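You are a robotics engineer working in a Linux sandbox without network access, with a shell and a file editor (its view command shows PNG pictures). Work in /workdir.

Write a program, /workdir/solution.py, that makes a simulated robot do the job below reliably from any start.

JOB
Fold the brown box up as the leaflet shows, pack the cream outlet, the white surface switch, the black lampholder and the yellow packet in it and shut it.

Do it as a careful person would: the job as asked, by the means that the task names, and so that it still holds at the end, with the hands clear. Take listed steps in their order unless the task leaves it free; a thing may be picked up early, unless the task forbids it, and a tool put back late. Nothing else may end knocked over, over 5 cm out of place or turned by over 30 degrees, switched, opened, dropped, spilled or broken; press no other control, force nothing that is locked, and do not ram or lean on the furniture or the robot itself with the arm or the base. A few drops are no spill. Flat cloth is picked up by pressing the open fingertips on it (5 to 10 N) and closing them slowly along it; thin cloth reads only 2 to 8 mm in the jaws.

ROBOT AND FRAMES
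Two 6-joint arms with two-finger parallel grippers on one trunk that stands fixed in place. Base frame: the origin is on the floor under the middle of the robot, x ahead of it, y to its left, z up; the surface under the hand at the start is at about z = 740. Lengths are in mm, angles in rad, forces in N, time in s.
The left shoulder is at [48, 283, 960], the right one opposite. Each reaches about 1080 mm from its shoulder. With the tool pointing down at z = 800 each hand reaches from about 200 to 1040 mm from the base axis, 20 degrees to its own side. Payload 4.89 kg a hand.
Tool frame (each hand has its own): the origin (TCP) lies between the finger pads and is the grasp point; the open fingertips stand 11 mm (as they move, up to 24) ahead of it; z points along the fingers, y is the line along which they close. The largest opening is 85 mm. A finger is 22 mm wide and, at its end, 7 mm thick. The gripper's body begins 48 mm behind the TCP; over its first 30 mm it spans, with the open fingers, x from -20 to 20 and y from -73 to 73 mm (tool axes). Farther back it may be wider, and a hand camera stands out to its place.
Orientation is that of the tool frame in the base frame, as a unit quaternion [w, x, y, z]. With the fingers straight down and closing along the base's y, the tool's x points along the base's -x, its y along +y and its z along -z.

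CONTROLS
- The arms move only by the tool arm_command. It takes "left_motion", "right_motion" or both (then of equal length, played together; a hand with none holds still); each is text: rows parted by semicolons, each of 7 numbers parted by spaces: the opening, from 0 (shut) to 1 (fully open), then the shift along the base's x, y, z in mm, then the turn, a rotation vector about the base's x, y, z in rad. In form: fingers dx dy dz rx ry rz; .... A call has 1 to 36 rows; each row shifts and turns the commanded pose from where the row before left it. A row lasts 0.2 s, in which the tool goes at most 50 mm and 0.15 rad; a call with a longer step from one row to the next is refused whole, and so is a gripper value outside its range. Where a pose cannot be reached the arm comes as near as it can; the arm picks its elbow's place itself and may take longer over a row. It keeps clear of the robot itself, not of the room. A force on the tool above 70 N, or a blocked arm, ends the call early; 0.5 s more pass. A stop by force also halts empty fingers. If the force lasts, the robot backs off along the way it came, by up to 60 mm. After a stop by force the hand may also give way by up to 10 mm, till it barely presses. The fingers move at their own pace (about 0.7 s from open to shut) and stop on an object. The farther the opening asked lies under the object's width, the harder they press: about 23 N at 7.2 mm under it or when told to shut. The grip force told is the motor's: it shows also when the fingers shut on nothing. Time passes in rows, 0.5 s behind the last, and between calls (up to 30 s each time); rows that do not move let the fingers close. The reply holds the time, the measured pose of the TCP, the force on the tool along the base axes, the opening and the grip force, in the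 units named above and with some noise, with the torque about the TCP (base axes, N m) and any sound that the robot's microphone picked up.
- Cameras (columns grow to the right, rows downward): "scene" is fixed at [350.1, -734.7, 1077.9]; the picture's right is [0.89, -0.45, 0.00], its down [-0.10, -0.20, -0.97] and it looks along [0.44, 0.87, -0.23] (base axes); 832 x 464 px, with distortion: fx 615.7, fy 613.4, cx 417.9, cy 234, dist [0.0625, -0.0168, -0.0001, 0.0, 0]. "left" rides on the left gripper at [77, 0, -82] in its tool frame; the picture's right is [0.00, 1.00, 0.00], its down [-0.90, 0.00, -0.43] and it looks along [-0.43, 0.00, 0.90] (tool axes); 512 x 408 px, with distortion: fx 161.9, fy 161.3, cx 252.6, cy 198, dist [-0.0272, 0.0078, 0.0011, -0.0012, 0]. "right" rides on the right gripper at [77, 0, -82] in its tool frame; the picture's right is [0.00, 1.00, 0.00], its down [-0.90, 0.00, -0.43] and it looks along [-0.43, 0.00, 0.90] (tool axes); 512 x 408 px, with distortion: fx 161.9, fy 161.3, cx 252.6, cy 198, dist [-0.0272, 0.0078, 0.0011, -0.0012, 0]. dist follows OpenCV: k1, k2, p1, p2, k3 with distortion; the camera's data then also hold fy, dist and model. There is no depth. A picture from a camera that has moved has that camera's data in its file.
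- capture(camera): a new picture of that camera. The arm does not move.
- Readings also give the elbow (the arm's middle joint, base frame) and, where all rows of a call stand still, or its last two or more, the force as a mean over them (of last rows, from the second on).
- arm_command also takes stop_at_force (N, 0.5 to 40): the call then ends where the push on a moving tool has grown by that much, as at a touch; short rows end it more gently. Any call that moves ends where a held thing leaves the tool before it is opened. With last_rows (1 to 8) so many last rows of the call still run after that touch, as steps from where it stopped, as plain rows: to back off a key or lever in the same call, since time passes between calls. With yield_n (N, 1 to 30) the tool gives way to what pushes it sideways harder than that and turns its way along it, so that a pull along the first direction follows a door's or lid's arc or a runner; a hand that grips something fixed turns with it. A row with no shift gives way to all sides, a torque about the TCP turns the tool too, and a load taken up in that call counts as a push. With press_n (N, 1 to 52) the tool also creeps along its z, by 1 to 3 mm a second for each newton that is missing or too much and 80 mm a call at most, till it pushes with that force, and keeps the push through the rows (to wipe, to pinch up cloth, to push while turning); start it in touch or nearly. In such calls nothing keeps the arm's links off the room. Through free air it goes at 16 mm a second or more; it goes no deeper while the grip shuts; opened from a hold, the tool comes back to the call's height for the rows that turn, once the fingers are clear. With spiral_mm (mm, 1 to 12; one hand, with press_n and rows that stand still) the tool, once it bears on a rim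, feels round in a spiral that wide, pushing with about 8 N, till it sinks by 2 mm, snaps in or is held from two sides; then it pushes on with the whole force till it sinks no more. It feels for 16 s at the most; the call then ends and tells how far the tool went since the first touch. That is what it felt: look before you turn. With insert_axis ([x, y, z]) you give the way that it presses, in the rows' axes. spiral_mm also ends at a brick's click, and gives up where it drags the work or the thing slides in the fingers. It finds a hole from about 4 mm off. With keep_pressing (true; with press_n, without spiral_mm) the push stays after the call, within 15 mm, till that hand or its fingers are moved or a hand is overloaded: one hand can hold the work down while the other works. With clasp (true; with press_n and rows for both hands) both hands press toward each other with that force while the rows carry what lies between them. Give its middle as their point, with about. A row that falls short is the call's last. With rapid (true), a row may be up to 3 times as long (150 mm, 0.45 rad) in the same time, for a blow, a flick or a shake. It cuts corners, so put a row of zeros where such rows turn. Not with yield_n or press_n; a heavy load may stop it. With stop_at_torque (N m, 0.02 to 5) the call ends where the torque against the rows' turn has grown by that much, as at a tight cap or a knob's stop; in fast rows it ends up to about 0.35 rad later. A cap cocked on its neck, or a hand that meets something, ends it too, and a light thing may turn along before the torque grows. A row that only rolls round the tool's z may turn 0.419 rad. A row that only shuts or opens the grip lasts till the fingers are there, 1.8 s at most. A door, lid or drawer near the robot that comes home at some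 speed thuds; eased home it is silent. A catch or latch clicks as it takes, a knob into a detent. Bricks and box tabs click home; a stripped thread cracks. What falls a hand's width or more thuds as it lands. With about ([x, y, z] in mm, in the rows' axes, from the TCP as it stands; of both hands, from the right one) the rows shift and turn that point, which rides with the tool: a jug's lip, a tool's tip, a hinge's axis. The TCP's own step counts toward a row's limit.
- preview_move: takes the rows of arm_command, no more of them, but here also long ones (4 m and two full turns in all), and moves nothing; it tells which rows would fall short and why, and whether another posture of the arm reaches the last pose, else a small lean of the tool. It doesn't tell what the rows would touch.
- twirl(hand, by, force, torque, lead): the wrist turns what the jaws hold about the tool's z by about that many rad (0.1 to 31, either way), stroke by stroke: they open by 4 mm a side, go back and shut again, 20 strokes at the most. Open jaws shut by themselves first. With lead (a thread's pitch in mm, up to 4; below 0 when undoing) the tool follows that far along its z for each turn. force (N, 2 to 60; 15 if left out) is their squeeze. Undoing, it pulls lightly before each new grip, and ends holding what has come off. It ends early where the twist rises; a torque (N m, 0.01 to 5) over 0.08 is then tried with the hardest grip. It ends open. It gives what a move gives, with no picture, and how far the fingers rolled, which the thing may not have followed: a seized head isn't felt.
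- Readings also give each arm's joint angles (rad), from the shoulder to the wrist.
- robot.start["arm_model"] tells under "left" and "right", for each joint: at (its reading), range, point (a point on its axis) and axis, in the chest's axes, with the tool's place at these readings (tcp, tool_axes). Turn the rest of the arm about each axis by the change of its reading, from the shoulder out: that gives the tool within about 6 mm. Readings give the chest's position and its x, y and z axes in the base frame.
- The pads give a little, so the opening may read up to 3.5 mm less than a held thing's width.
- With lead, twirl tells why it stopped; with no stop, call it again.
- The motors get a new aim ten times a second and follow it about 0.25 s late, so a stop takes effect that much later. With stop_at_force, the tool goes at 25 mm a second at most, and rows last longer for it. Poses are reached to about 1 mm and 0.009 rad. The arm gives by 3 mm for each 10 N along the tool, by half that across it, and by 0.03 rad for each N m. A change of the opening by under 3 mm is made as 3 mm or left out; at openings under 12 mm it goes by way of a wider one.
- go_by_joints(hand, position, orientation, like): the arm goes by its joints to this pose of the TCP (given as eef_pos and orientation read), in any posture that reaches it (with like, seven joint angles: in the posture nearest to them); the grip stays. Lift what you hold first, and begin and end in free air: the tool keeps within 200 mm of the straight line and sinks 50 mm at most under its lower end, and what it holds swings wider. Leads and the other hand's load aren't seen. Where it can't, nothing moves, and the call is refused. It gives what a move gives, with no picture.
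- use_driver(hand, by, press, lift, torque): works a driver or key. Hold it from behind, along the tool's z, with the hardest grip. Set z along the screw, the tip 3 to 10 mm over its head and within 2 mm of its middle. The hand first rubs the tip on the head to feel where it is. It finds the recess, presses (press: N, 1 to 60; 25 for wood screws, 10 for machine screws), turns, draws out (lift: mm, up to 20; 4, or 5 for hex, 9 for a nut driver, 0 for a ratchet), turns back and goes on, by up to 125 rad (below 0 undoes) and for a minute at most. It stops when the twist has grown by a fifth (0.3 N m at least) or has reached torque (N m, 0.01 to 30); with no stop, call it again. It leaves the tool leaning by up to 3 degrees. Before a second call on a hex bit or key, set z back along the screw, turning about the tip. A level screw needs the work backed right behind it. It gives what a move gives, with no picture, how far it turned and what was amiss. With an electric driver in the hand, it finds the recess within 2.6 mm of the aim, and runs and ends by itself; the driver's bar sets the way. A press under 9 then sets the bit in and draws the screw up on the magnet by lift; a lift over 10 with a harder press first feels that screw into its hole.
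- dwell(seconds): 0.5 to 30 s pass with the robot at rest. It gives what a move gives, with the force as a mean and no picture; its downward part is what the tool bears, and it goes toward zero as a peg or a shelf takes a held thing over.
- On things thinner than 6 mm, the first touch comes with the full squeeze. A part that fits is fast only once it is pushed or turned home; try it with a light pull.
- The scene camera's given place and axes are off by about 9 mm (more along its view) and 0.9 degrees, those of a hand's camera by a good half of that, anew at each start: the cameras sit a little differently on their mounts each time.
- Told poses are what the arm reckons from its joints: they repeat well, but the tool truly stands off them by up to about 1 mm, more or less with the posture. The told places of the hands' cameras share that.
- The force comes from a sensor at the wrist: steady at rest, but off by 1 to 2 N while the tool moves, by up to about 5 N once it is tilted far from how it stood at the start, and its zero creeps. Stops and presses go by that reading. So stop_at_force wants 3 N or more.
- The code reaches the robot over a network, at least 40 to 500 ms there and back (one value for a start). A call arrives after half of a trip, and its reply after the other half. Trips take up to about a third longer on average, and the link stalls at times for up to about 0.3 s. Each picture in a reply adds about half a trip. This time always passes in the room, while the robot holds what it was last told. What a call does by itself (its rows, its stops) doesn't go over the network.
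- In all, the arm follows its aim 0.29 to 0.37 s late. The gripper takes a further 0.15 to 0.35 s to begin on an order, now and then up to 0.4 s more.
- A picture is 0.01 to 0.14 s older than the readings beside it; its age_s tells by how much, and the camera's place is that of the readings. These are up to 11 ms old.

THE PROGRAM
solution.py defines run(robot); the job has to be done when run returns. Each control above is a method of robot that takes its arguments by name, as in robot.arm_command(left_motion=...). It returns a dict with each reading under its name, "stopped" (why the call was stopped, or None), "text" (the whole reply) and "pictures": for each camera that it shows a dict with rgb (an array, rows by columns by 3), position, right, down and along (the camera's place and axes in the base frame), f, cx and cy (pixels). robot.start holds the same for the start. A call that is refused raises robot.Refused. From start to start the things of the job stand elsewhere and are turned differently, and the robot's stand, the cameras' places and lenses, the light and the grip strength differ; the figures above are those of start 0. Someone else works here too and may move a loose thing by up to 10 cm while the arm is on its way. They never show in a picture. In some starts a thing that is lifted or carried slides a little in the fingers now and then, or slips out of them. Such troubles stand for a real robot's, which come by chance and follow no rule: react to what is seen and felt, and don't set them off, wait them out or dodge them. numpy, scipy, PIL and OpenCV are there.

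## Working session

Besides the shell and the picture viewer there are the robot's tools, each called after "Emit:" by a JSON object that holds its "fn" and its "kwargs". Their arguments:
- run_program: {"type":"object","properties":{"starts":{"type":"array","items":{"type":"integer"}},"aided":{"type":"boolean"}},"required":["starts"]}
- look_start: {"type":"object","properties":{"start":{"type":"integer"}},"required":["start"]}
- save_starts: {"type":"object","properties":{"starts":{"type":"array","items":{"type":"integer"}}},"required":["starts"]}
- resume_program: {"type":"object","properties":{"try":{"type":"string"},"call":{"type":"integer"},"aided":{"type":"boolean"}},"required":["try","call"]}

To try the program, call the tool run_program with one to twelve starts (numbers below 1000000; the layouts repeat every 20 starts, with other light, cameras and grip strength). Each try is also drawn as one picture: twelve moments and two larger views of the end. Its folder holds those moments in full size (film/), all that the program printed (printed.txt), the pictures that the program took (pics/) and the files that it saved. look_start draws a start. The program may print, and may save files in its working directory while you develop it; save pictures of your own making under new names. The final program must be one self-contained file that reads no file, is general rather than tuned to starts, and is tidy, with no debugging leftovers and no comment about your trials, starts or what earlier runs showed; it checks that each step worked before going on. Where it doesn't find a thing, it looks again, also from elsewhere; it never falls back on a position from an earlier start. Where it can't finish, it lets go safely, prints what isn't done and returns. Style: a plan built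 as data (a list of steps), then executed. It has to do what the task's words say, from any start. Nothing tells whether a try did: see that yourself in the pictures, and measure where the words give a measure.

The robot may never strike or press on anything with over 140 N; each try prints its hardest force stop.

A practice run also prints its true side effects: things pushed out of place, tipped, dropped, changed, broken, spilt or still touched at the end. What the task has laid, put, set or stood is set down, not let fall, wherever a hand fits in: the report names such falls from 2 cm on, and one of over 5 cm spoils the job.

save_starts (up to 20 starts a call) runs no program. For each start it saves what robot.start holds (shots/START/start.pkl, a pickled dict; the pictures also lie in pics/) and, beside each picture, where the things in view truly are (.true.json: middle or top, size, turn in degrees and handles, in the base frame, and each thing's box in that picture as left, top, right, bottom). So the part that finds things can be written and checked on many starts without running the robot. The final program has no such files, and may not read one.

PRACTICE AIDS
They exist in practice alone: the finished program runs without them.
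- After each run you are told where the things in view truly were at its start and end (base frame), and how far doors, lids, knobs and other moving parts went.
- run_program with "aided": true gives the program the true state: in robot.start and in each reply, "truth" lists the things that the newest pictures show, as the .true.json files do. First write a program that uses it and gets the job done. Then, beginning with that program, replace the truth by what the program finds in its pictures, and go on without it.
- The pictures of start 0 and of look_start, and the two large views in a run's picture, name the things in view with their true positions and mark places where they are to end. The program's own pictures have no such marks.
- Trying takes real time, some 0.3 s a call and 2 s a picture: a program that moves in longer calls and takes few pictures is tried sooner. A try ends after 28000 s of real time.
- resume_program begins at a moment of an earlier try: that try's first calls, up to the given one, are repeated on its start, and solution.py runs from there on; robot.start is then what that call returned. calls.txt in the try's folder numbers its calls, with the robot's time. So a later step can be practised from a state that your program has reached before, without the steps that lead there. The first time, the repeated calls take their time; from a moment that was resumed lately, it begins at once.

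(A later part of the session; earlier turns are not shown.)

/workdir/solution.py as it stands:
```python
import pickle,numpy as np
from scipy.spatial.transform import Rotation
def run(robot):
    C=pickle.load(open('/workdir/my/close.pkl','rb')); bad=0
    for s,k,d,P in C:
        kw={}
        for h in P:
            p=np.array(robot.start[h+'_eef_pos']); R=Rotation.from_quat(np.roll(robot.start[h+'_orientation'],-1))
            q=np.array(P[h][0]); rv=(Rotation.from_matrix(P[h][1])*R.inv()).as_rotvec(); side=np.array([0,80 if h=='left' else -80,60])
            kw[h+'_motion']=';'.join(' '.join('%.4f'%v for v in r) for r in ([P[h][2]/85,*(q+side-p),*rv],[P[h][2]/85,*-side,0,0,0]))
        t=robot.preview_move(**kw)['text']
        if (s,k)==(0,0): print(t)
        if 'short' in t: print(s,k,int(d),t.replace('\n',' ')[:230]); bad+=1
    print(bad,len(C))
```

```bash
cd /workdir && cat src/c_items.py src/d_arms.py src/e_room.py
```

```text
# ------------------------------------------------------------------------------ the things to pack

# rings: half length, half width, height and roundness of the thing's cross-sections.
# width: what the jaws read on it; squeeze: what they are told; grasp: fingertips above its foot.
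Item = namedtuple("Item", "name colour rings width squeeze grasp slot")


def pale(view):
    return (view.light > 0.22) & ~view.card & ~view.table & (view.blue > -0.3)


def yellow(view):
    return (view.blue < -0.22) & (view.blue < -1.6 * view.red) & (view.light > -0.6)


def black(view):
    return view.light < -0.85


ITEMS = [
    Item("cream outlet", pale, [(38, 28, 0, 0.3), (38, 28, 31, 0.3)], 56, 48, 14, (-22, 32)),
    Item("white surface switch", pale, [(31, 21, 0, 0.3), (31, 21, 26, 0.3)], 42, 34, 12, (-28, -40)),
    Item("black lampholder", black, [(24, 24, 0, 1), (24, 24, 10, 1), (17.5, 17.5, 33, 1)], 35, 27, 14, (47, 30)),
    Item("yellow packet", yellow, [(28, 20, 0, 0.02), (28, 20, 22, 0.02)], 40, 37, 9, (40, -38)),
]
ROUND = np.column_stack([cos(np.arange(7.5, 360, 15)), sin(np.arange(7.5, 360, 15))])


def fit_item(view, item, outline, floor):
    """Lays the thing's shape into an outline in the picture. Returns the misfit in mm and the place."""
    shape = np.vstack([at_height(np.sign(ROUND) * abs(ROUND) ** roundness * (a, b), TABLE + floor + z)
                       for a, b, z, roundness in item.rings])
    extent = (outline @ ROUND.T).max(0) + 0.3
    middle = view.back_project(outline.mean(0), shape[:, 2].mean())[0]
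    scale = np.linalg.norm(view.eye - (*middle, shape[:, 2].mean())) / view.picture["f"]

    def misfit(x):
        pixels = view.project(at_height(lay(shape[:, :2], x[:3]), shape[:, 2]))
        return ((pixels @ ROUND.T).max(0) - extent) * scale

    best = min((least_squares(misfit, [*middle, heading], max_nfev=12) for heading in (5, 65, 125)),
               key=lambda result: result.cost)
    return np.sqrt(np.mean(best.fun ** 2)), best.x


def spot_item(view, item, near, within):
    """The thing's place and the height of what it stands on, or None if the view does not show it."""
    mask = cv2.morphologyEx(np.uint8(item.colour(view)), cv2.MORPH_CLOSE, np.ones((3, 3)))
    found = []
    for contour in cv2.findContours(mask, cv2.RETR_EXTERNAL, cv2.CHAIN_APPROX_NONE)[0]:
        outline = cv2.convexHull(contour)[:, 0].astype(float)
        flat = view.back_project(outline, TABLE + 30)
        if not 900 < cv2.contourArea(np.float32(flat)) < 9000 or np.linalg.norm(flat.mean(0) - near) > within:
            continue
        around = view.project(at_height(flat.mean(0) + ROUND * (item.rings[0][0] + 16), TABLE + BOARD_TOP))
        floor = BOARD_TOP if view.read(view.dark, around).mean() > 0.35 else 0
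        found.append((*fit_item(view, item, outline, floor), floor))
    misfit, place, floor = min(found, key=lambda match: match[0], default=(np.inf, None, None))
    return (place, floor) if misfit < 3.5 else None


# ----------------------------------------------------------------------------------------- moving

# The point between the fingertips, z above the table. With roll 0 the jaws close along y and the
# camera is on the -x side; lean is the angle by which the wrist stands off toward x and y.
Pose = namedtuple("Pose", "x y z roll lean_x lean_y width", defaults=(0, 0, 0, 0))

DOWN = np.diag([-1.0, 1.0, -1.0])
ARM_BASE = {hand: np.array([60.0, 420.0 * s]) for hand, s in SIDE.items()}
WRIST = 266.0
OPEN = 85.0
TRAVEL, HIGH = 130.0, 334.0


def tool_axes(pose):
    return turn([-pose.lean_y, pose.lean_x, 0]) @ turn([0, 0, pose.roll]) @ DOWN


def tip_ahead(width):
    return np.interp(width, [0, 13, 26, 42, 51, 68, 85], [24, 24.3, 23.8, 22.2, 20.7, 16.8, 10.9])


def tcp(pose):
    return np.array([pose.x, pose.y, TABLE + pose.z]) - tool_axes(pose)[:, 2] * tip_ahead(pose.width)


def wrist_reach(z):
    """How far from its arm's base a wrist can be at this height above the table."""
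    return np.hypot(np.sqrt(780 ** 2 - (TABLE + z - 960) ** 2) + 100, 127) - 8


def shifted(pose, place):
    x, y = lay(pose[:2], place)
    lean_x, lean_y = lay(pose[4:6], (0, 0, place[2]))
    return Pose(x, y, pose.z, pose.roll + place[2], lean_x, lean_y, pose.width)


class Arms:
    """Moves the hands through poses that are given in the frame at self.place."""

    def __init__(self, robot):
        self.robot, self.reading, self.place = robot, robot.start, np.zeros(3)
        self.aim = {hand: Pose(0, 0, 0, width=OPEN) for hand in HANDS}
        self.sync(*HANDS)

    def measured(self, hand):
        aim = self.aim[hand]
        axes = Rotation.from_quat(np.roll(self.reading[hand + "_orientation"], -1)).as_matrix()
        slant = np.linalg.norm(axes[:2, 2]) + 1e-9
        lean = -axes[:2, 2] / slant * np.degrees(np.arctan2(slant, -axes[2, 2]))
        upright = turn([lean[1], -lean[0], 0]) @ axes @ DOWN
        roll = aim.roll + wrap(np.degrees(np.arctan2(upright[1, 0], upright[0, 0])) - aim.roll)
        tip = self.reading[hand + "_eef_pos"] + axes[:, 2] * tip_ahead(aim.width) - (0, 0, TABLE)
        return Pose(*tip, roll, *lean, aim.width)

    def sync(self, *hands):
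        self.aim.update({hand: self.measured(hand) for hand in hands})

    def at(self, hand, **changes):
        back = (*lay(-self.place[:2], (0, 0, -self.place[2])), -self.place[2])
        return shifted(self.measured(hand), back)._replace(**changes)

    def in_base(self, hand, pose):
        """The pose in the base frame, leaning toward the arm's base if it is out of reach upright."""
        pose = shifted(pose, self.place)
        wrist = pose[:3] - tool_axes(pose)[:, 2] * WRIST
        back = ARM_BASE[hand] - wrist[:2]
        excess = np.clip(np.linalg.norm(back) - wrist_reach(wrist[2]), 0, 150)
        lean = pose[4:6] + back / np.linalg.norm(back) * np.degrees(np.arcsin(excess / WRIST))
        return pose._replace(lean_x=lean[0], lean_y=lean[1])

    def fill_in(self, hands, goals, step, swing):
        """The poses, one for each hand and row, on straight lines from the present aims through the goals."""
        way = [[self.aim[hand] for hand in hands]]
        for goal in goals:
            start = [a._replace(width=b.width) for a, b in zip(way[-1], goal)]
            count = max(max(np.linalg.norm(tcp(b) - tcp(a)) / step, np.linalg.norm(np.subtract(b, a)[3:6]) / swing)
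                        for a, b in zip(start, goal))
            line = np.linspace(start, goal, int(count) + 2)[int(start == way[-1]):]
            way += [[Pose(*pose) for pose in poses] for poses in line]
        return way[1:]

    def row(self, hand, pose):
        before, self.aim[hand] = self.aim[hand], pose
        twist = Rotation.from_matrix(tool_axes(pose) @ tool_axes(before).T).as_rotvec()
        return " ".join(f"{v:.5f}" for v in [pose.width / OPEN, *(tcp(pose) - tcp(before)), *twist])

    def move(self, paths, step, swing=7.5, still=0, carrying=False, **options):
        """Runs each hand's list of poses, step mm and swing degrees a row, and then still rows of rest.
        Returns whether a touch that was asked for ended it."""
        goals = [[self.in_base(hand, pose) for hand, pose in zip(paths, poses)] for poses in zip(*paths.values())]
        way = self.fill_in(paths, goals + goals[-1:] * still, step, swing)
        while way:
            part, way = way[:36], way[36:]
            motion = {hand + "_motion": ";".join(self.row(hand, poses[i]) for poses in part)
                      for i, hand in enumerate(paths)}
            self.reading = self.robot.arm_command(**motion, **options)
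            stop = self.reading["stopped"]
            if stop or "press_n" in options:
                self.sync(*paths)
            if stop and "as was asked" in stop:
                return True
            if stop and (carrying or "left the tool" not in stop):
                raise Failed(stop)
            if stop:
                row = int(re.search(r"row (\d+)", stop)[1])
                way = self.fill_in(paths, part[min(row, len(part) - 1):] + way, step, swing)
        return False

    def is_at(self, hand, goal, tolerance):
        now, goal = self.measured(hand), self.in_base(hand, goal)
        return np.max(np.abs(np.subtract(now, goal))) < tolerance

    def travel(self, step=44, **goals):
        """Takes one hand or both through free air, each to one pose."""
        for tolerance in (1.5, 3, 3):
            if all(self.is_at(hand, goal, tolerance) for hand, goal in goals.items()):
                return
            self.sync(*goals)
            self.move({hand: [goal] for hand, goal in goals.items()}, step, still=1)
        if not all(self.is_at(hand, goal, 6) for hand, goal in goals.items()):
            raise Failed("a hand does not get to its place")

    def go(self, hand, *poses, step=44):
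        for pose in poses:
            self.travel(step, **{hand: pose})

    def push(self, hand, *poses, step=8, **options):
        """Follows the poses whatever the card does."""
        return self.move({hand: poses}, step, **options)

    def touch(self, hand, pose, force=4, step=2):
        """Goes toward the pose until the hand meets something. Returns whether it did."""
        return self.push(hand, pose, step=step, stop_at_force=force)

    def grip(self, hand, width):
        self.sync(hand)
        self.push(hand, self.at(hand, width=width), step=20, still=5)
        return self.reading[hand + "_grip_width"]

    def press(self, hand, pose, force, **options):
        """Comes down on a surface at the pose and bears on it."""
        self.sync(hand)
        if self.touch(hand, pose._replace(z=pose.z + 10), 8, 5):
            raise Failed("the hand meets something above its place")
        if not self.touch(hand, pose._replace(z=pose.z - 7), 5):
            raise Failed("the hand finds nothing to press on")
        self.push(hand, self.at(hand), still=5, press_n=force, insert_axis=[0, 0, -1], **options)

    def wait(self, seconds):
        self.reading = self.robot.dwell(seconds=seconds)


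# ------------------------------------------------------------------------------------ making room

class Room:
    """What stands round the box. All that the views do not show as bare table counts as tall, and
    so does all behind it; only the board with its things is low."""

    CELL, CORNER, SHAPE = 4, np.array([100, -500]), (280, 350)

    def __init__(self, views, box, board):
        cells = grid(*map(np.arange, self.SHAPE)) * self.CELL + self.CORNER
        free = np.zeros(len(cells), bool)
        for view in views:
            blank = cv2.dilate(view.silhouette(box), np.ones((5, 5), np.uint8))
            bare = cv2.blur(np.float32(view.table | (blank > 0)), (3, 3))
            free |= view.read(bare, view.project(at_height(cells, TABLE))) > 0.6
        free = cv2.morphologyEx(np.uint8(free).reshape(self.SHAPE), cv2.MORPH_CLOSE, np.ones((3, 3))) > 0
        middle = int((box["y"] - self.CORNER[1]) / self.CELL)
        first = np.argmax(free[:, middle - 50:middle + 50].mean(1) > 0.7)
        self.edge = self.CORNER[0] + first * self.CELL - 25
        free[:first + 3] = True
        beyond = np.max(abs(lay(cells - board[:2], (0, 0, -board[2]))) - BOARD, 1).reshape(self.SHAPE)
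        tall = np.maximum.accumulate(~free & (beyond > 14), 0)
        self.gaps = {name: (distance_transform_edt(~taken) - distance_transform_edt(taken)) * self.CELL
                     for name, taken in (("tall", tall), ("any", tall | (beyond < 0)))}

    def gap(self, kind, points, places):
        cells = (lay(points, places) - self.CORNER) / self.CELL
        return map_coordinates(self.gaps[kind], cells.reshape(-1, 2).T, order=1, mode="nearest").reshape(cells.shape[:-1])

    def card_margin(self, box, places):
        """By how much the box, at each of the places, is clear of things and of the table's edge."""
        rim, places = rim_points(box), places[..., None, :]
        clear = self.gap("any", rim[:, :2], places) - np.where(rim[:, 2] > TABLE + 65, 45, 6)
        corners = lay(PANELS["bottom"].outline, places)[..., 0]
        return np.minimum(clear.min(-1), corners.min(-1) - self.edge - 6)

    def hand_margin(self, hand, pose, places):
        """By how much the hand, at a pose in the box frame, is clear of things and within its reach."""
        def point(*offset):
            return pose[:3] + tool_axes(pose) @ offset

        margins = [self.gap("tall", point(77, 0, -106)[:2], places) - 35]
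        for s in (1, -1):
            finger = point(0, s * (pose.width / 2 + 3), 0)
            margins.append(self.gap("tall", point(0, s * 30, -90)[:2], places) - 42)
            margins.append(self.gap("any" if finger[2] < 50 else "tall", finger[:2], places) - 17)
        if pose.z <= 0:
            margins.append(abs(lay(pose[:2], places)[..., 0] - self.edge) - 22)
        wrist = point(0, 0, -WRIST)
        xy = lay(wrist[:2], places)
        away = {name: np.linalg.norm(xy - base, axis=-1) for name, base in ARM_BASE.items()}
        spare = wrist_reach(wrist[2]) + (35 if pose.z < TRAVEL else 90) - away[hand]
        return np.min([*margins, away["left"] - 290, away["right"] - 290, xy[..., 0] - 210, spare], 0)

    def step_margin(self, step, box, places):
        hands = [self.hand_margin(hand, pose, places)
                 for hand, poses in ((step.hand, step.work), (OTHER[step.hand], step.hold))
                 for pose in [*poses, lookout(hand, step.look)]]
        return np.min([*hands, self.card_margin(box, places), 3 * (32 - abs(places[..., 2]))], 0)

    def station(self, steps, box):
        """Where to lay the box so that as many of the next steps as can be have room.
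        Returns that place and the steps that it serves."""
        places = grid(self.edge + np.arange(90, 340, 8), box["y"] + np.arange(-160, 161, 8),
                      np.arange(-25, 26, 5))
        margins = np.minimum.accumulate([self.step_margin(step, shape, places)
                                         for step, shape in zip(steps, shapes_before(steps, box))], 0)
        served = np.maximum(np.sum(margins > 8, 0), 1)
        spare = np.minimum(margins[served - 1, np.arange(len(places))], 25)
        best = np.argmax(15 * served + np.where(spare > 8, 2, 20) * (spare - 8) - effort(place_of(box), places) / 12)
        return places[best], steps[:served[best]]

    def next_place(self, box, goal):
        """Where to slide the box next, on a short way to the goal along which it meets nothing."""
        start = place_of(box)
        vias = start + grid(np.arange(-120, 121, 30), np.arange(-180, 181, 30),
                            np.linspace(0, goal[2] - start[2], 5))
        vias = np.vstack([goal, vias[effort(start, vias) > 25]])
        share = np.linspace(0, 1, 9)[:, None, None]
        margins = self.card_margin(box, np.vstack([start + share * (vias - start), vias + share * (goal - vias)]))
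        clear = np.minimum(margins.min(0), min(margins[0, 0] - 2, margins[-1, 0] - 2, 15))
        via = vias[np.argmax(20 * clear - effort(start, vias) - effort(vias, goal))]
        return start + (via - start) * min(1, 170 / max(effort(start, via), 1))


def effort(start, goal):
    return np.linalg.norm((goal - start)[..., :2], axis=-1) + 3 * abs(goal - start)[..., 2]


def lookout(hand, x):
    """Where a hand waits and looks from, above its own side of the box."""
    return Pose(x, 120 * SIDE[hand], TRAVEL)


def folded(box, step):
    return {**box, **{name: fold.angle for name, fold in step.folds.items()}}


def shapes_before(steps, box):
    for step in steps:
        yield box
        box = folded(box, step)
```

```bash
cd /workdir && cat src/f_steps.py src/g_job.py dev/hook.py dev/build.sh
```

```text
# -------------------------------------------------------------------------------------- the steps

FINGER = 11.0


def outward(hand):
    """The roll at which a hand's jaws close along x and its camera points away from the other hand."""
    return -90 * SIDE[hand]


def steps_between(start, end, size):
    return np.linspace(start, end, int(abs(end - start) / size) + 2)


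class Crease:
    """Poses of shut fingers across a hinge: out is from the hinge to the side of the fingers."""

    def __init__(self, job, step, name, length):
        self.arms, self.hand, self.pose, self.length = job.arms, step.hand, step.work[0], length
        self.out = PANELS[name].out
        self.foot = self.pose[:2] - self.out * ((self.pose[:2] - PANELS[name].hinge) @ self.out)

    def __call__(self, out, z):
        x, y = self.foot + self.out * (out + FINGER)
        return self.pose._replace(x=x, y=y, z=z)

    def feel_edge(self):
        """Sets the fingers on the table against the panel's edge. Returns their out and height."""
        arms, hand = self.arms, self.hand
        arms.go(hand, self(self.length + 9, 65))
        if arms.touch(hand, self(self.length + 9, 9), 8, 5):
            raise Failed("something lies beside the edge")
        arms.touch(hand, self(self.length + 9, -4))
        z = arms.at(hand).z
        if not arms.touch(hand, self(self.length - 8, z), step=1):
            raise Failed("the edge is not where it was seen")
        return (arms.at(hand)[:2] - self.foot) @ self.out - FINGER, z

    def lift(self):
        """Lifts a flat panel by the friction on its edge: first a little, then from under it."""
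        edge, z = self.feel_edge()

        def way(points, drop):
            return [self(edge - bite - self.length * (1 - cos(a)), z - drop + self.length * sin(a))
                    for a, bite in points]

        self.arms.push(self.hand, *way([(a, 5.5) for a in (0, 0, 4, 8, 14, 19, 22)], 0),
                       *way([(22, -5), (1, -4), (1, 0)], 0),
                       *way([(7, 4), (14, 4.5), (20, 4), (30, 3), (40, 2), (50, 1)], 5), step=5)

    def bend(self, start, end, radius):
        """Follows a standing panel from one angle to another."""
        way = []
        for a in steps_between(start, end, 10):
            if a < 90:
                out, z = self.length * cos(a), min(self.length * sin(a) - 10, radius * sin(a) + 1)
            else:
                out, z = radius * cos(a), radius * sin(a) + CARD / 2 * (1 - cos(a))
            way.append(self(out + CARD / 2 * sin(a), max(z, 1)))
        self.arms.push(self.hand, *way, step=20)


def fold_over(job, step):
    """Bends one panel past its mark, holds it till the crease has set and lets it back gently."""
    (name, fold), = step.folds.items()
    length = np.max((PANELS[name].outline - PANELS[name].hinge) @ PANELS[name].out)
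    crease, now = Crease(job, step, name, length), job.box.get(name, 0)
    job.pin(step)
    if now < 30:
        crease.lift()
        now, peak = 50, fold.peak
    else:
        job.arms.go(step.hand, crease(length * cos(now) + 15, 65), crease(length * cos(now) + 15, 25), step=20)
        peak = min(fold.peak + (fold.angle - now) / 0.6, fold.peak + 12)
    crease.bend(now, peak, length * 0.73)
    job.arms.wait(12)
    crease.bend(peak, min(55, fold.angle - 20), length * 0.73)


def turn_in_ears(job, step):
    """Sweeps each ear of a side inward and pinches it against the side, then straightens the side."""
    arms, hand, s = job.arms, step.hand, SIDE[step.hand]
    job.pin(step)
    for end in (-1, 1):
        def jaws(x, y, z=9, width=50, lean=0):
            return Pose(end * x, s * y, z, 0, 0, s * lean, width)

        arms.go(hand, jaws(135, 135, 70, 40, 12))
        if arms.touch(hand, jaws(135, 135, 11, 40, 12), 8, 5):
            raise Failed("something lies beside the ear")
        arms.push(hand, *[jaws(x, y, 11, lean=12) for x, y in [(135, 128), (135, 122), (129, 100), (116, 85)]],
                  jaws(100, 84.5), jaws(56, 84.5), step=6, swing=3)
        arms.push(hand, jaws(56, 84.5, width=18), still=14)
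        arms.push(hand, jaws(56, 84.5), still=4)
        arms.push(hand, jaws(75, 84.5, 90), step=20)
    clear = Pose(0, s * 125, 35, outward(hand))
    arms.go(hand, clear._replace(z=90), clear)
    arms.push(hand, clear._replace(y=s * 101), still=2)
    arms.push(hand, clear)


def straddle(hand, y, x, z, tilt, width):
    """Open jaws across a wall that runs along y, with the tip of the pad on the -x side at x, z."""
    return Pose(x + width / 2 * cos(tilt), y, z + width / 2 * sin(tilt), outward(hand), -tilt, 0, width)


def roll_front_wall(job, step):
    """Lifts the front wall by its edge so that it curls, rolls it over the ears and clicks it in."""
    arms, hand, y = job.arms, step.hand, step.work[0].y
    lengths = np.array([49.3, 6.5, 46.8])
    job.pin(step)
    if job.box.get("front wall", 0) < 25:
        crease = Crease(job, step, "front wall", lengths.sum())
        edge, z = crease.feel_edge()
        curl = [(0, 0, 0, 3.5), (0, 0, 0, 3.5), (4, 2, 2, 3.5), (9, 5, 5, 3), (13, 9, 9, 2), (17, 13, 12, 2),
                (22, 35, 13, 2), (28, 60, 13, 2), *[(a, 65, 13, 2) for a in (40, 55, 70, 80)]]
        chain = [(lengths - (0, 0, bite), np.cumsum(angles)) for *angles, bite in curl]
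        arms.push(hand, *[crease(edge - lengths.sum() + links @ cos(a), z + links @ sin(a))
                          for links, a in chain], step=5)
        arms.wait(5)
        arms.push(hand, crease(38, 95), crease(68, 100), step=15)
    arms.go(hand, straddle(hand, y, -170, 100, 20, 42), straddle(hand, y, -170, 55, 20, 42))
    arms.push(hand, *[straddle(hand, y, *point, 42) for point in [
        (-145, 52, 25), (-125, 48, 30), (-100, 44, 30), (-88, 40, 30), (-84, 32, 30), (-84, 24, 25),
        (-84, 20, 12), (-84, 20, 0)]], step=5, swing=3, still=2)
    for z, width in [(20, 32), (14, 32), (7, 30), (7, 24), (7, 18), (7, 12), (7, 6)]:
        arms.push(hand, straddle(hand, y, -84, z, 0, width), step=5, still=2)
    arms.push(hand, straddle(hand, y, -90, 7, 0, 22), still=3)
    top = Pose(-77, y, 52, outward(hand))
    arms.go(hand, straddle(hand, y, -90, 75, 0, 22), top._replace(z=75), step=20)
    arms.press(hand, top, 30)


def raise_back_wall(job, step):
    """Lifts the flat lid by the edge of its flap until the back wall stands, then lays it down
    again, because wings and flap can only be creased on the table."""
    arms, hand, length = job.arms, step.hand, 243.3
    crease = Crease(job, step, "back wall", length)
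    job.pin(step)
    if job.box.get("back wall", 0) < 8:
        edge, z = crease.feel_edge()

        def at_edge(a):
            bite, drop = np.interp(a, [0, 30, 60], [3, 2.5, 2.5]), np.interp(a, [30, 60], [0, 10])
            return crease(edge - length + (length - bite) * cos(a) + 2 * sin(a), z + (length - bite) * sin(a) - drop)

        arms.push(hand, at_edge(0), *map(at_edge, steps_between(0, 30, 3)), step=5)
        arms.push(hand, *map(at_edge, steps_between(33, 90, 4)), step=10, still=3)
        job.raised = True
        arms.push(hand, *map(at_edge, steps_between(90, 60, 4)), step=10)
        arms.push(hand, crease(length * cos(60) + 90, length * sin(60) - 10), step=10)
    arms.go(hand, arms.at(hand, z=270), crease(20, 270), crease(20, 150))
    arms.push(hand, *[crease(150 * cos(a) - 2 * FINGER, 150 * sin(a) + CARD) for a in steps_between(70, 3, 8)], step=15)
    arms.press(hand, crease(150 - 2 * FINGER, CARD), 8)
    arms.wait(12)
    arms.push(hand, arms.at(hand, z=80), step=5)


def raise_lid(job, step):
    """Takes the lid by its left wing and stands it up until the back wall's crease has set."""
    arms, hand = job.arms, step.hand

    def on_wing(a, width, back=0):
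        out, up = 130 + back * sin(20), 16 + back * cos(20)
        return Pose(81.5 + out * cos(a) - up * sin(a), 87.5 if width == 0 else 92,
                    CARD / 2 + out * sin(a) + up * cos(a), 0, 20 - a, 0, width)

    job.pin(step)
    now = job.box["back wall"] + 0.6 * job.box["lid"]
    arms.go(hand, on_wing(now, 44, 50))
    if arms.touch(hand, on_wing(now, 44), 8, 5):
        raise Failed("the fingers land on the wing")
    arms.push(hand, on_wing(now, 0), still=5)
    arms.push(hand, *[on_wing(a, 0) for a in steps_between(now, 90, 5)], step=20, swing=3.5)
    arms.wait(10)
    arms.push(hand, *[on_wing(a, 0) for a in steps_between(90, 56, 5)], step=20, swing=3.5)
    arms.push(hand, on_wing(56, 44), still=5)
    arms.go(hand, on_wing(56, 44, 60), Pose(40, 130, 200))


def pack(job, step):
    """Takes a thing from where it lies and sets it down in its slot."""
    arms, hand, item = job.arms, step.hand, step.item
    slot = Pose(*item.slot, CARD + item.grasp, width=item.squeeze)
    carry = item.grasp + 72
    arms.go(OTHER[hand], step.hold[0])
    arms.go(hand, Pose(0, -190, TRAVEL, width=OPEN))
    grasp = job.reach_for(hand, item)
    arms.go(hand, grasp._replace(z=arms.at(hand).z))
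    if arms.touch(hand, grasp, 6, 4):
        raise Failed(f"the fingers land on the {item.name}")
    if abs(arms.grip(hand, item.squeeze) - item.width) > 6:
        arms.grip(hand, grasp.width)
        raise Failed(f"the {item.name} is not in the jaws")
    way = [arms.at(hand, z=carry), Pose(0, -190, carry, width=item.squeeze), slot._replace(z=carry)]
    arms.push(hand, *way, step=25, carrying=True)
    arms.touch(hand, slot._replace(z=slot.z + 8), 5, 5) or arms.touch(hand, slot._replace(z=slot.z - 6), 3)
    arms.grip(hand, item.width + 8)


def behind_lid(hand, angle, lid, width, inset, tilt):
    """Open jaws whose far pad lies on the outside of the lid, inset from the flap's crease.
    angle is the lid's slope, of which at least lid is in the lid's own crease."""
    wall, out = min(90, angle - lid), 152.9 - inset
    x = 81.5 + 49.2 * cos(wall) + out * cos(angle) + CARD / 2 * sin(angle)
    z = CARD / 2 + 49.2 * sin(wall) + out * sin(angle) - CARD / 2 * cos(angle)
    return straddle(hand, 35, x - width * cos(tilt), z - width * sin(tilt), tilt, width)


def shut(job, step):
    """Pushes the lid over, squeezes its flap in behind the front wall and presses the lid home.
    The other hand first holds the front wall down and then backs the box up from behind."""
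    arms, hand, other = job.arms, step.hand, OTHER[step.hand]
    lid = job.box["lid"]
    slope = job.box["back wall"] + lid

    def on_lid(angle, width=76, tilt=-15):
        return behind_lid(hand, angle, lid, width, np.interp(angle, [90, 128], [12, 35]), tilt)

    arms.go(hand, arms.at(hand, z=280))
    job.pin(step, 20)
    clear = behind_lid(hand, slope - 10, lid, 76, 0, -15)
    arms.go(hand, clear._replace(z=280), clear, step=20)
    arms.push(hand, *map(on_lid, steps_between(slope - 5, 125, 5)), step=10)
    arms.push(hand, *map(on_lid, (128, 131, 134, 137)), step=3, stop_at_force=6)
    for width in (68, 60, 53):
        arms.push(hand, on_lid(137, width), still=2)
    pin, backstop = step.hold[:2]
    arms.go(other, pin._replace(x=pin.x - 15, z=pin.z + 15), pin._replace(x=-110, y=-170, z=110, width=40),
            *[backstop._replace(x=120, y=y, z=z) for y, z in [(-170, 110), (-100, 70), (backstop.y, backstop.z)]])
    arms.push(other, backstop, step=5)
    arms.push(hand, *[on_lid(angle, width, angle + bias - 180) for angle, width, bias in [
        (141, 52, 30), (145, 49, 33), (149, 46, 37), (153, 43, 41), (156, 42, 42)]], step=3, swing=3)
    for point in [(-67, 62, 25), (-68, 58, 20), (-76, 57, 10), (-76, 54, 0), (-76, 50, 0)]:
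        arms.push(hand, straddle(hand, 35, *point, 42), step=3, swing=3, stop_at_force=10)
    arms.wait(10)
    arms.go(other, backstop._replace(x=115), step=3)
    arms.go(other, backstop._replace(x=120, y=-120, z=100))
    arms.go(hand, arms.at(hand, z=80), step=3)


# --------------------------------------------------------------------------------------- the plan

# work and hold: the outermost poses of the working hand and of the other; hold[0] pins the box.
# look: the x from which the result is inspected. folds: the hinge angles that the step leaves.
Step = namedtuple("Step", "name action hand work hold look folds item", defaults=({}, None))
Fold = namedtuple("Fold", "angle least most peak", defaults=(-20, 180, None))


def pin_at(hand, x, y, width=60, roll=None):
    return [Pose(x, y, CARD, outward(hand) if roll is None else roll, width=width)]


def side_step(hand):
    s = SIDE[hand]
    return Step(f"raise the {hand} side", fold_over, hand, [Pose(0, s * 160, 0, outward(hand))],
                pin_at(OTHER[hand], 0, -s * 55), 60, {f"{hand} side": Fold(81, 70, 100, 136)})


def ears_step(hand):
    s = SIDE[hand]
    return Step(f"turn in the {hand} ears", turn_in_ears, hand,
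                [Pose(x, s * 135, 11, 0, 0, s * 12, 40) for x in (-135, 135)], pin_at(OTHER[hand], 0, -s * 55), 60,
                {f"{hand} {ear}": Fold(85, 60) for ear in ("front ear", "back ear")})


def wing_step(hand, x, hold):
    return Step(f"fold the {hand} wing", fold_over, hand, [Pose(x, SIDE[hand] * 148, 0, outward(hand))],
                hold, 220, {f"{hand} wing": Fold(93, 86, 110, 159)})


SHUT = Step("shut the lid", shut, "left",
            [behind_lid("left", 32, 0, 76, -80, -15), straddle("left", 35, -67, 62, 25, 42)],
            [Pose(-80, -45, 52, 0, -30, 0, 50), Pose(93.9, 5, 30, 0, 0, -25, 40), Pose(120, -170, 110, 0, 0, -25, 40)],
            60, {"back wall": Fold(88, 78), "lid": Fold(92, 84), "flap": Fold(88)})


def pack_step(item):
    """A box with things in it is not slid again, so packing needs the room for shutting too."""
    return Step(f"pack the {item.name}", pack, "right", [Pose(*item.slot, 15, width=item.width), *SHUT.hold],
                [Pose(0, 230, TRAVEL), *SHUT.work], 40, item=item)


PLAN = [
    side_step("right"),
    side_step("left"),
    ears_step("left"),
    ears_step("right"),
    Step("roll in the front wall", roll_front_wall, "left",
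         [Pose(-204, 30, 0), straddle("left", 30, -170, 55, 20, 42), straddle("left", 30, -125, 48, 30, 42)],
         pin_at("right", 45, -30, 30, 135), 20,
         {"front wall": Fold(90, 82), "wall top": Fold(90), "inner wall": Fold(90, 70),
          "left side": Fold(89), "right side": Fold(89)}),
    Step("raise the back wall", raise_back_wall, "left", [Pose(345, 35, 0)], pin_at("right", 0, -45, 50), 60,
         {"back wall": Fold(12, -5, 30), "lid": Fold(0)}),
    Step("fold the flap", fold_over, "left", [Pose(345, 35, 0)], pin_at("right", 165, -45), 240,
         {"flap": Fold(68, 58, 88, 118)}),
    wing_step("left", 225, pin_at("right", 165, -45)),
    wing_step("right", 195, pin_at("left", 215, 45, 50)),
    Step("stand the lid up", raise_lid, "left", [Pose(230, 92, 60, 0, 20, 0, 44), Pose(65, 88, 131, 0, -70)],
         pin_at("right", 0, -45, 50), 40, {"back wall": Fold(42, 30), "lid": Fold(0)}),
    *map(pack_step, ITEMS),
    SHUT,
]


class Job:
    """Carries out the plan and keeps track of the box."""

    def __init__(self, robot):
        self.robot, self.arms = robot, Arms(robot)
        self.mounts = {hand: np.zeros(7) for hand in HANDS}
        self.box = self.board = self.room = None
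        self.raised = False

    def view(self, hand):
        return View(hand, self.robot.capture(camera=hand)["pictures"][hand], self.mounts[hand])

    def keep(self, box):
        self.box, self.arms.place = box, place_of(box)

    def survey(self):
        """Finds the blank, calibrates the hand cameras on it and maps what stands round it."""
        arms = self.arms
        arms.travel(**{hand: arms.at(hand, z=HIGH) for hand in HANDS})
        for y in (30, 130, -70):
            views = []
            for x in (720, 470):
                arms.travel(**{hand: Pose(x, y + 200 * s, HIGH, width=OPEN) for hand, s in SIDE.items()})
                views += map(self.view, HANDS)
            box = search_box(views[::2], {}, [(600, 200, heading) for heading in (0, 90, 180, 270)], 240, 45)
            middle, close = lay((40, 0), place_of(box)), []
            for hand, s in SIDE.items():
                away = middle - ARM_BASE[hand]
                x, y = ARM_BASE[hand] + away * min(1, 850 / np.linalg.norm(away))
                arms.go(OTHER[hand], Pose(470, middle[1] - s * 350, HIGH, width=OPEN))
                for roll, z in ((0, 240), (-90, 160), (90, 160), (0, 100)):
                    arms.go(hand, Pose(x + 20 * cos(roll), y + 20 * sin(roll), z, roll, width=OPEN))
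                    close.append(self.view(hand))
                arms.go(hand, Pose(470, middle[1] + s * 350, HIGH, width=OPEN))
            box, _, count = fit_box(views + close, box, {"x": 20, "y": 20, "heading": 5}, (14, 9, 4, 2, 2), True)
            if count > 1500:
                self.keep(box)
                self.board = find_board(views[1::2])[1]
                self.room = Room(views + close, box, self.board)
                return
            for mount in self.mounts.values():
                mount[:] = 0
        raise Failed("the blank is not to be seen")

    def locate(self, views, box, hinges=()):
        """Measures a box that is thought to be as given, and searches for it if it is not.
        The named hinges may have any angle."""
        spread = {name: 6 for name in box} | {"x": 5, "y": 5, "heading": 2}
        for start in (False, True):
            if start:
                box = search_box(views, box, [place_of(box)], 120, 40)
            found = fit_box(views, box, spread, (9, 4))[0] if hinges else box
            for name in hinges:
                found = {**found, name: best_angle(views, {**found, name: box[name]}, name)}
            found, error, count = fit_box(views, found, spread)
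            if count > 40 and conflict(views, found) < 0.02 and max(error[name] for name in PLACE) < 1.5:
                return found
        raise Failed("the box is not to be seen")

    def make_room(self, steps):
        """Slides the box, under two fingertips, to where the next steps have room."""
        arms, room = self.arms, self.room
        if room.step_margin(steps[0], self.box, arms.place) > 0:
            return
        goal, served = room.station(steps, self.box)
        arms.place = np.array([min(goal[0], self.box["x"]), min(goal[1], self.box["y"]), 0])
        arms.go("right", Pose(0, -280, 230))
        self.keep(self.box)
        for _ in range(12):
            arms.go("left", Pose(0, 0, TRAVEL, width=OPEN), Pose(0, 0, 65, width=OPEN))
            arms.press("left", Pose(0, 0, CARD, width=OPEN), 10)
            grip = arms.at("left")
            arms.place = arms.place + (room.next_place(self.box, goal) - arms.place) * 1.1
            arms.push("left", grip, step=10, swing=1.7, press_n=10)
            arms.go("left", arms.at("left", z=TRAVEL), Pose(40, 0, 170, width=OPEN))
            self.keep(self.locate([self.view("left")], {**self.box, **dict(zip(PLACE, arms.place))}))
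            margins = [room.step_margin(step, box, arms.place) for step, box in zip(served, shapes_before(served, self.box))]
            if min(margins) > 3 or effort(arms.place, goal) < 6:
                return
        raise Failed("the box does not slide to where there is room")

    def to_lookouts(self, x):
        """Lifts both hands and takes them, each on its own side, to where they see the box."""
        arms = self.arms
        for hand in sorted(HANDS, key=lambda hand: abs(arms.reading[hand + "_ft_force"][2])):
            if arms.at(hand).z < TRAVEL - 5:
                arms.go(hand, arms.at(hand, z=TRAVEL))
        arms.travel(**{hand: arms.at(hand, y=s * max(120, s * arms.at(hand).y)) for hand, s in SIDE.items()})
        arms.travel(**{hand: lookout(hand, x) for hand in HANDS})

    def pin(self, step, force=35):
        """Brings the working hand above its work, pins the box with the other and measures the box."""
        arms, other, pin = self.arms, OTHER[step.hand], step.hold[0]
        ready = {hand: pose._replace(z=max(TRAVEL, arms.at(hand).z if hand == step.hand else 0))
                 for hand, pose in ((step.hand, step.work[0]), (other, pin))}
        arms.travel(**{hand: pose._replace(y=SIDE[hand] * max(120, abs(pose.y))) for hand, pose in ready.items()})
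        arms.travel(**ready)
        arms.go(other, pin._replace(z=pin.z + 62))
        arms.press(other, pin, force, keep_pressing=True)
        before, on_lid = arms.place, pin.x > 131
        tipped = {"bottom": self.box.get("back wall", 0), "back wall": 0, "lid": 0} if on_lid else {}
        box = self.locate([self.view(hand) for hand in HANDS], self.box | tipped)
        self.keep(self.box | {name: box[name] for name in PLACE} if on_lid else box)
        if effort(before, arms.place) > 15:
            raise Failed("the box has been moved")

    def reach_for(self, hand, item):
        """Finds a thing and brings the open hand over it. Returns the pose to grasp it in."""
        raise Failed("not yet")

    def inspect(self, step):
        """Looks at the box from both sides and tells whether the step has had its effect."""
        self.to_lookouts(step.look)
        self.keep(self.locate([self.view(hand) for hand in HANDS], folded(self.box, step), step.folds))
        return all(fold.least <= self.box[name] <= fold.most for name, fold in step.folds.items())

    def perform(self, steps):
        """Does the first of the steps, again if need be, until it is seen to be done."""
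        step = steps[0]
        for _ in range(4):
            try:
                self.make_room(steps)
                self.to_lookouts(step.look)
                step.action(self, step)
            except Failed as trouble:
                print(f"{step.name}: {trouble}")
            if self.inspect(step):
                return
        raise Failed("it does not work")

    def clear_hands(self):
        for hand in HANDS:
            self.arms.go(hand, self.arms.at(hand, z=250))


def run(robot):
    job, steps = Job(robot), list(PLAN)
    try:
        job.survey()
        while steps:
            job.perform(steps)
            print("done:", steps.pop(0).name)
    except (Failed, robot.Refused) as trouble:
        print(f"stopped: {trouble}\nnot done: " + ", ".join(step.name for step in steps))
    job.clear_hands()


# ======================= development only =======================
import pickle, time
np.set_printoptions(precision=1, suppress=True, linewidth=200)
SH={'front wall':'F','wall top':'T','inner wall':'I','left side':'Ls','right side':'Rs','left front ear':'Lf','right front ear':'Rf','left back ear':'Lb','right back ear':'Rb','back wall':'B','lid':'lid','left wing':'Lw','right wing':'Rw','flap':'fl','bottom':'tip'}
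TN={k:'brown box '+k.replace(' wing',' lid wing').replace('flap','lid flap') for k in SH}
class Spy:
    def __init__(s,r): s.r=r; s.start=r.start; s.Refused=r.Refused; s.n=DEV.get('call',0); s.T={}; s.fresh={}; s.log=open('trace.txt','w'); s.job=None; s.la={}; s.note(r.start); s.t=0
    def note(s,r):
        s.fresh={t['name']:t for t in r.get('truth',[])}; s.T.update(s.fresh)
    def angles(s): return {k:s.fresh[n]['now'] for k,n in TN.items() if 'now' in s.fresh.get(n,{})}
    def place(s):
        T=s.fresh
        if 'brown box' not in T: return None
        t=T['brown box']; a=t['yaw']+90; A=[a]; C=[]
        for n,k in (('front wall',1),('back wall',-1)):
            if 'brown box '+n in T: x=T['brown box '+n]['axis']; A.append(a+wrap(np.degrees(np.arctan2(-k*x[0],k*x[1]))-a))
        a=np.mean([x for x in A if abs(x-a)<2])
        if 'brown box back wall' in T and t['tilt']>1: return np.array([*(np.array(T['brown box back wall']['pivot'][:2])-lay((81.5,0),(0,0,a))),wrap(a)])
        C=[t['centre'][:2]]+[np.array(T['brown box '+n]['pivot'][:2])-lay(p,(0,0,a)) for n,p in {'front wall':(-81.7,0),'back wall':(81.5,0),'left side':(0,91.4),'right side':(0,-91.4)}.items() if 'brown box '+n in T]
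        return np.array([*np.mean(C,0),wrap(a)])
    def say(s,*a): print(*a); print(*a,file=s.log,flush=True)
    def __getattr__(s,name):
        def call(**kw):
            r=getattr(s.r,name)(**kw); s.n+=1; s.note(r)
            if name!='capture':
                s.t=r['time_s']; A=s.job.arms; old=A.reading; A.reading=r; o=f"{s.n} {s.t:.0f}s "+' '.join(k for k in kw if 'motion' not in k)
                for h in HANDS:
                    if h+'_motion' in kw or name=='dwell':
                        p=A.at(h); f=np.array(r[h+'_ft_force'],float); f[:2]=lay(f[:2],(0,0,-A.place[2]))
                        o+=f" {h[0]}({p.x:.0f},{p.y:.0f},{p.z:.1f} r{p.roll:.0f} l{p.lean_x:.0f},{p.lean_y:.0f} w{r[h+'_grip_width']:.0f}) f{np.round(f).astype(int).tolist()}".replace(', ',',')
                A.reading=old
                o+=' '+' '.join(f'{SH[k]}{v:.0f}' for k,v in s.angles().items() if abs(v)>1.5 and abs(v-s.la.get(k,0))>1.5); s.la={**s.la,**{k:v for k,v in s.angles().items() if abs(v-s.la.get(k,0))>1.5}}
                print(o,'STOP' if r['stopped'] else '',file=s.log,flush=True)
                for l in r['text'].split('\n'):
                    if not l.startswith(('stops so','time_s','left_','right_','chest','left joints','right joints','stopped')): s.say(f'  {s.n}>',l[:190])
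            return r
        return call
LOOKS=[]
_locate=Job.locate
def locate(self,views,box,hinges=()):
    S=self.robot; rec=dict(n=S.n,views=[(v.hand,v.picture,v.mount.copy()) for v in views],box=dict(box),hinges=list(hinges),place=S.place(),angles=S.angles()); LOOKS.append(rec)
    pickle.dump(rec,open(f'look{S.n:04d}.pkl','wb')); t=time.time()
    b=_locate(self,views,box,hinges); p=S.place(); A=S.angles()
    o=f"  {S.n} at {place_of(b)} moved {place_of(b)-place_of(box)}"+(f" err {place_of(b)-p}" if p is not None else '')+' '+' '.join(f"{SH[k]}{b[k]:.0f}"+(f"/{A[k]:.0f}" if k in A else '') for k in b if k in SH and (k in hinges or abs(b[k]-A.get(k,b[k]))>5))+f' c{conflict(views,b):.3f} {time.time()-t:.0f}s'
    print(o,file=S.log,flush=True)
    if hinges or (p is not None and effort(p,place_of(b))>3) or effort(place_of(b),place_of(box))>6: print(o)
    return b
Job.locate=locate
_perform=Job.perform
def perform(self,steps):
    S=self.robot; i=len(PLAN)-len(steps); self.arms.wait(0.5)
    pickle.dump({k:(v.__dict__ if k=='room' else v) for k,v in self.__dict__.items() if k not in('robot','arms')}|{'aim':{h:tuple(p) for h,p in self.arms.aim.items()}},open(f'state{i}.pkl','wb'))
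    S.say(f"[{i}] call {S.n} {S.t:.0f}s margin {self.room.step_margin(steps[0],self.box,self.arms.place):.0f}")
    if i>=DEV.get('until',99): raise Failed('dev end')
    _perform(self,steps)
Job.perform=perform
_survey=Job.survey
def survey(self):
    self.robot.job=self
    if 'state' in DEV:
        d=pickle.load(open(DEV['state'],'rb')); room=Room.__new__(Room); room.__dict__.update(d.pop('room')); aim=d.pop('aim')
        self.__dict__.update(d,room=room); self.arms.aim={h:Pose(*p) for h,p in aim.items()}; self.keep(self.box); self.arms.sync(*HANDS)
        if self.robot.start.get('truth') is not None: self.robot.capture(camera='scene')
    else:
        _survey(self); p=self.robot.place(); print('survey',self.arms.place,'err',None if p is None else self.arms.place-p,'edge',self.room.edge,'board',self.board)
Job.survey=survey
_run=run
def run(robot):
    global PLAN
    FULL=PLAN
    class Part(list):
        def __iter__(s): return iter(FULL[DEV.get('first',0):])
    PLAN=Part(FULL); _run(Spy(robot))
#!/bin/bash
# build.sh            -> final program
# build.sh dev [until] -> with hooks;  build.sh res TRY STEP [until] -> resume (prints the call number)
cd /workdir
cat src/*.py > solution.py
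if [ "$1" = dev ]; then echo "DEV=dict(until=${2:-99})" >> solution.py; cat dev/hook.py >> solution.py; fi
if [ "$1" = res ]; then d=$(ls -d runs/$2*); c=$(grep "^\[$3\] call" $d/printed.txt | awk '{print $3}'); echo "resume $d call $c"
  echo "DEV=dict(first=$3,until=${4:-99},call=$c,state='/workdir/$d/state$3.pkl')" >> solution.py; cat dev/hook.py >> solution.py; fi
python -c "exec(open('solution.py').read())"
```

```bash
cd /workdir && dev/build.sh dev 10 && ls runs | tail -5 && nproc && free -g
```

```text
037_start2
037_start9
038_start0
039_start0
040_start0
2
               total        used        free      shared  buff/cache   available
Mem:               3           0           3           0           0           3
Swap:              0           0           0
```

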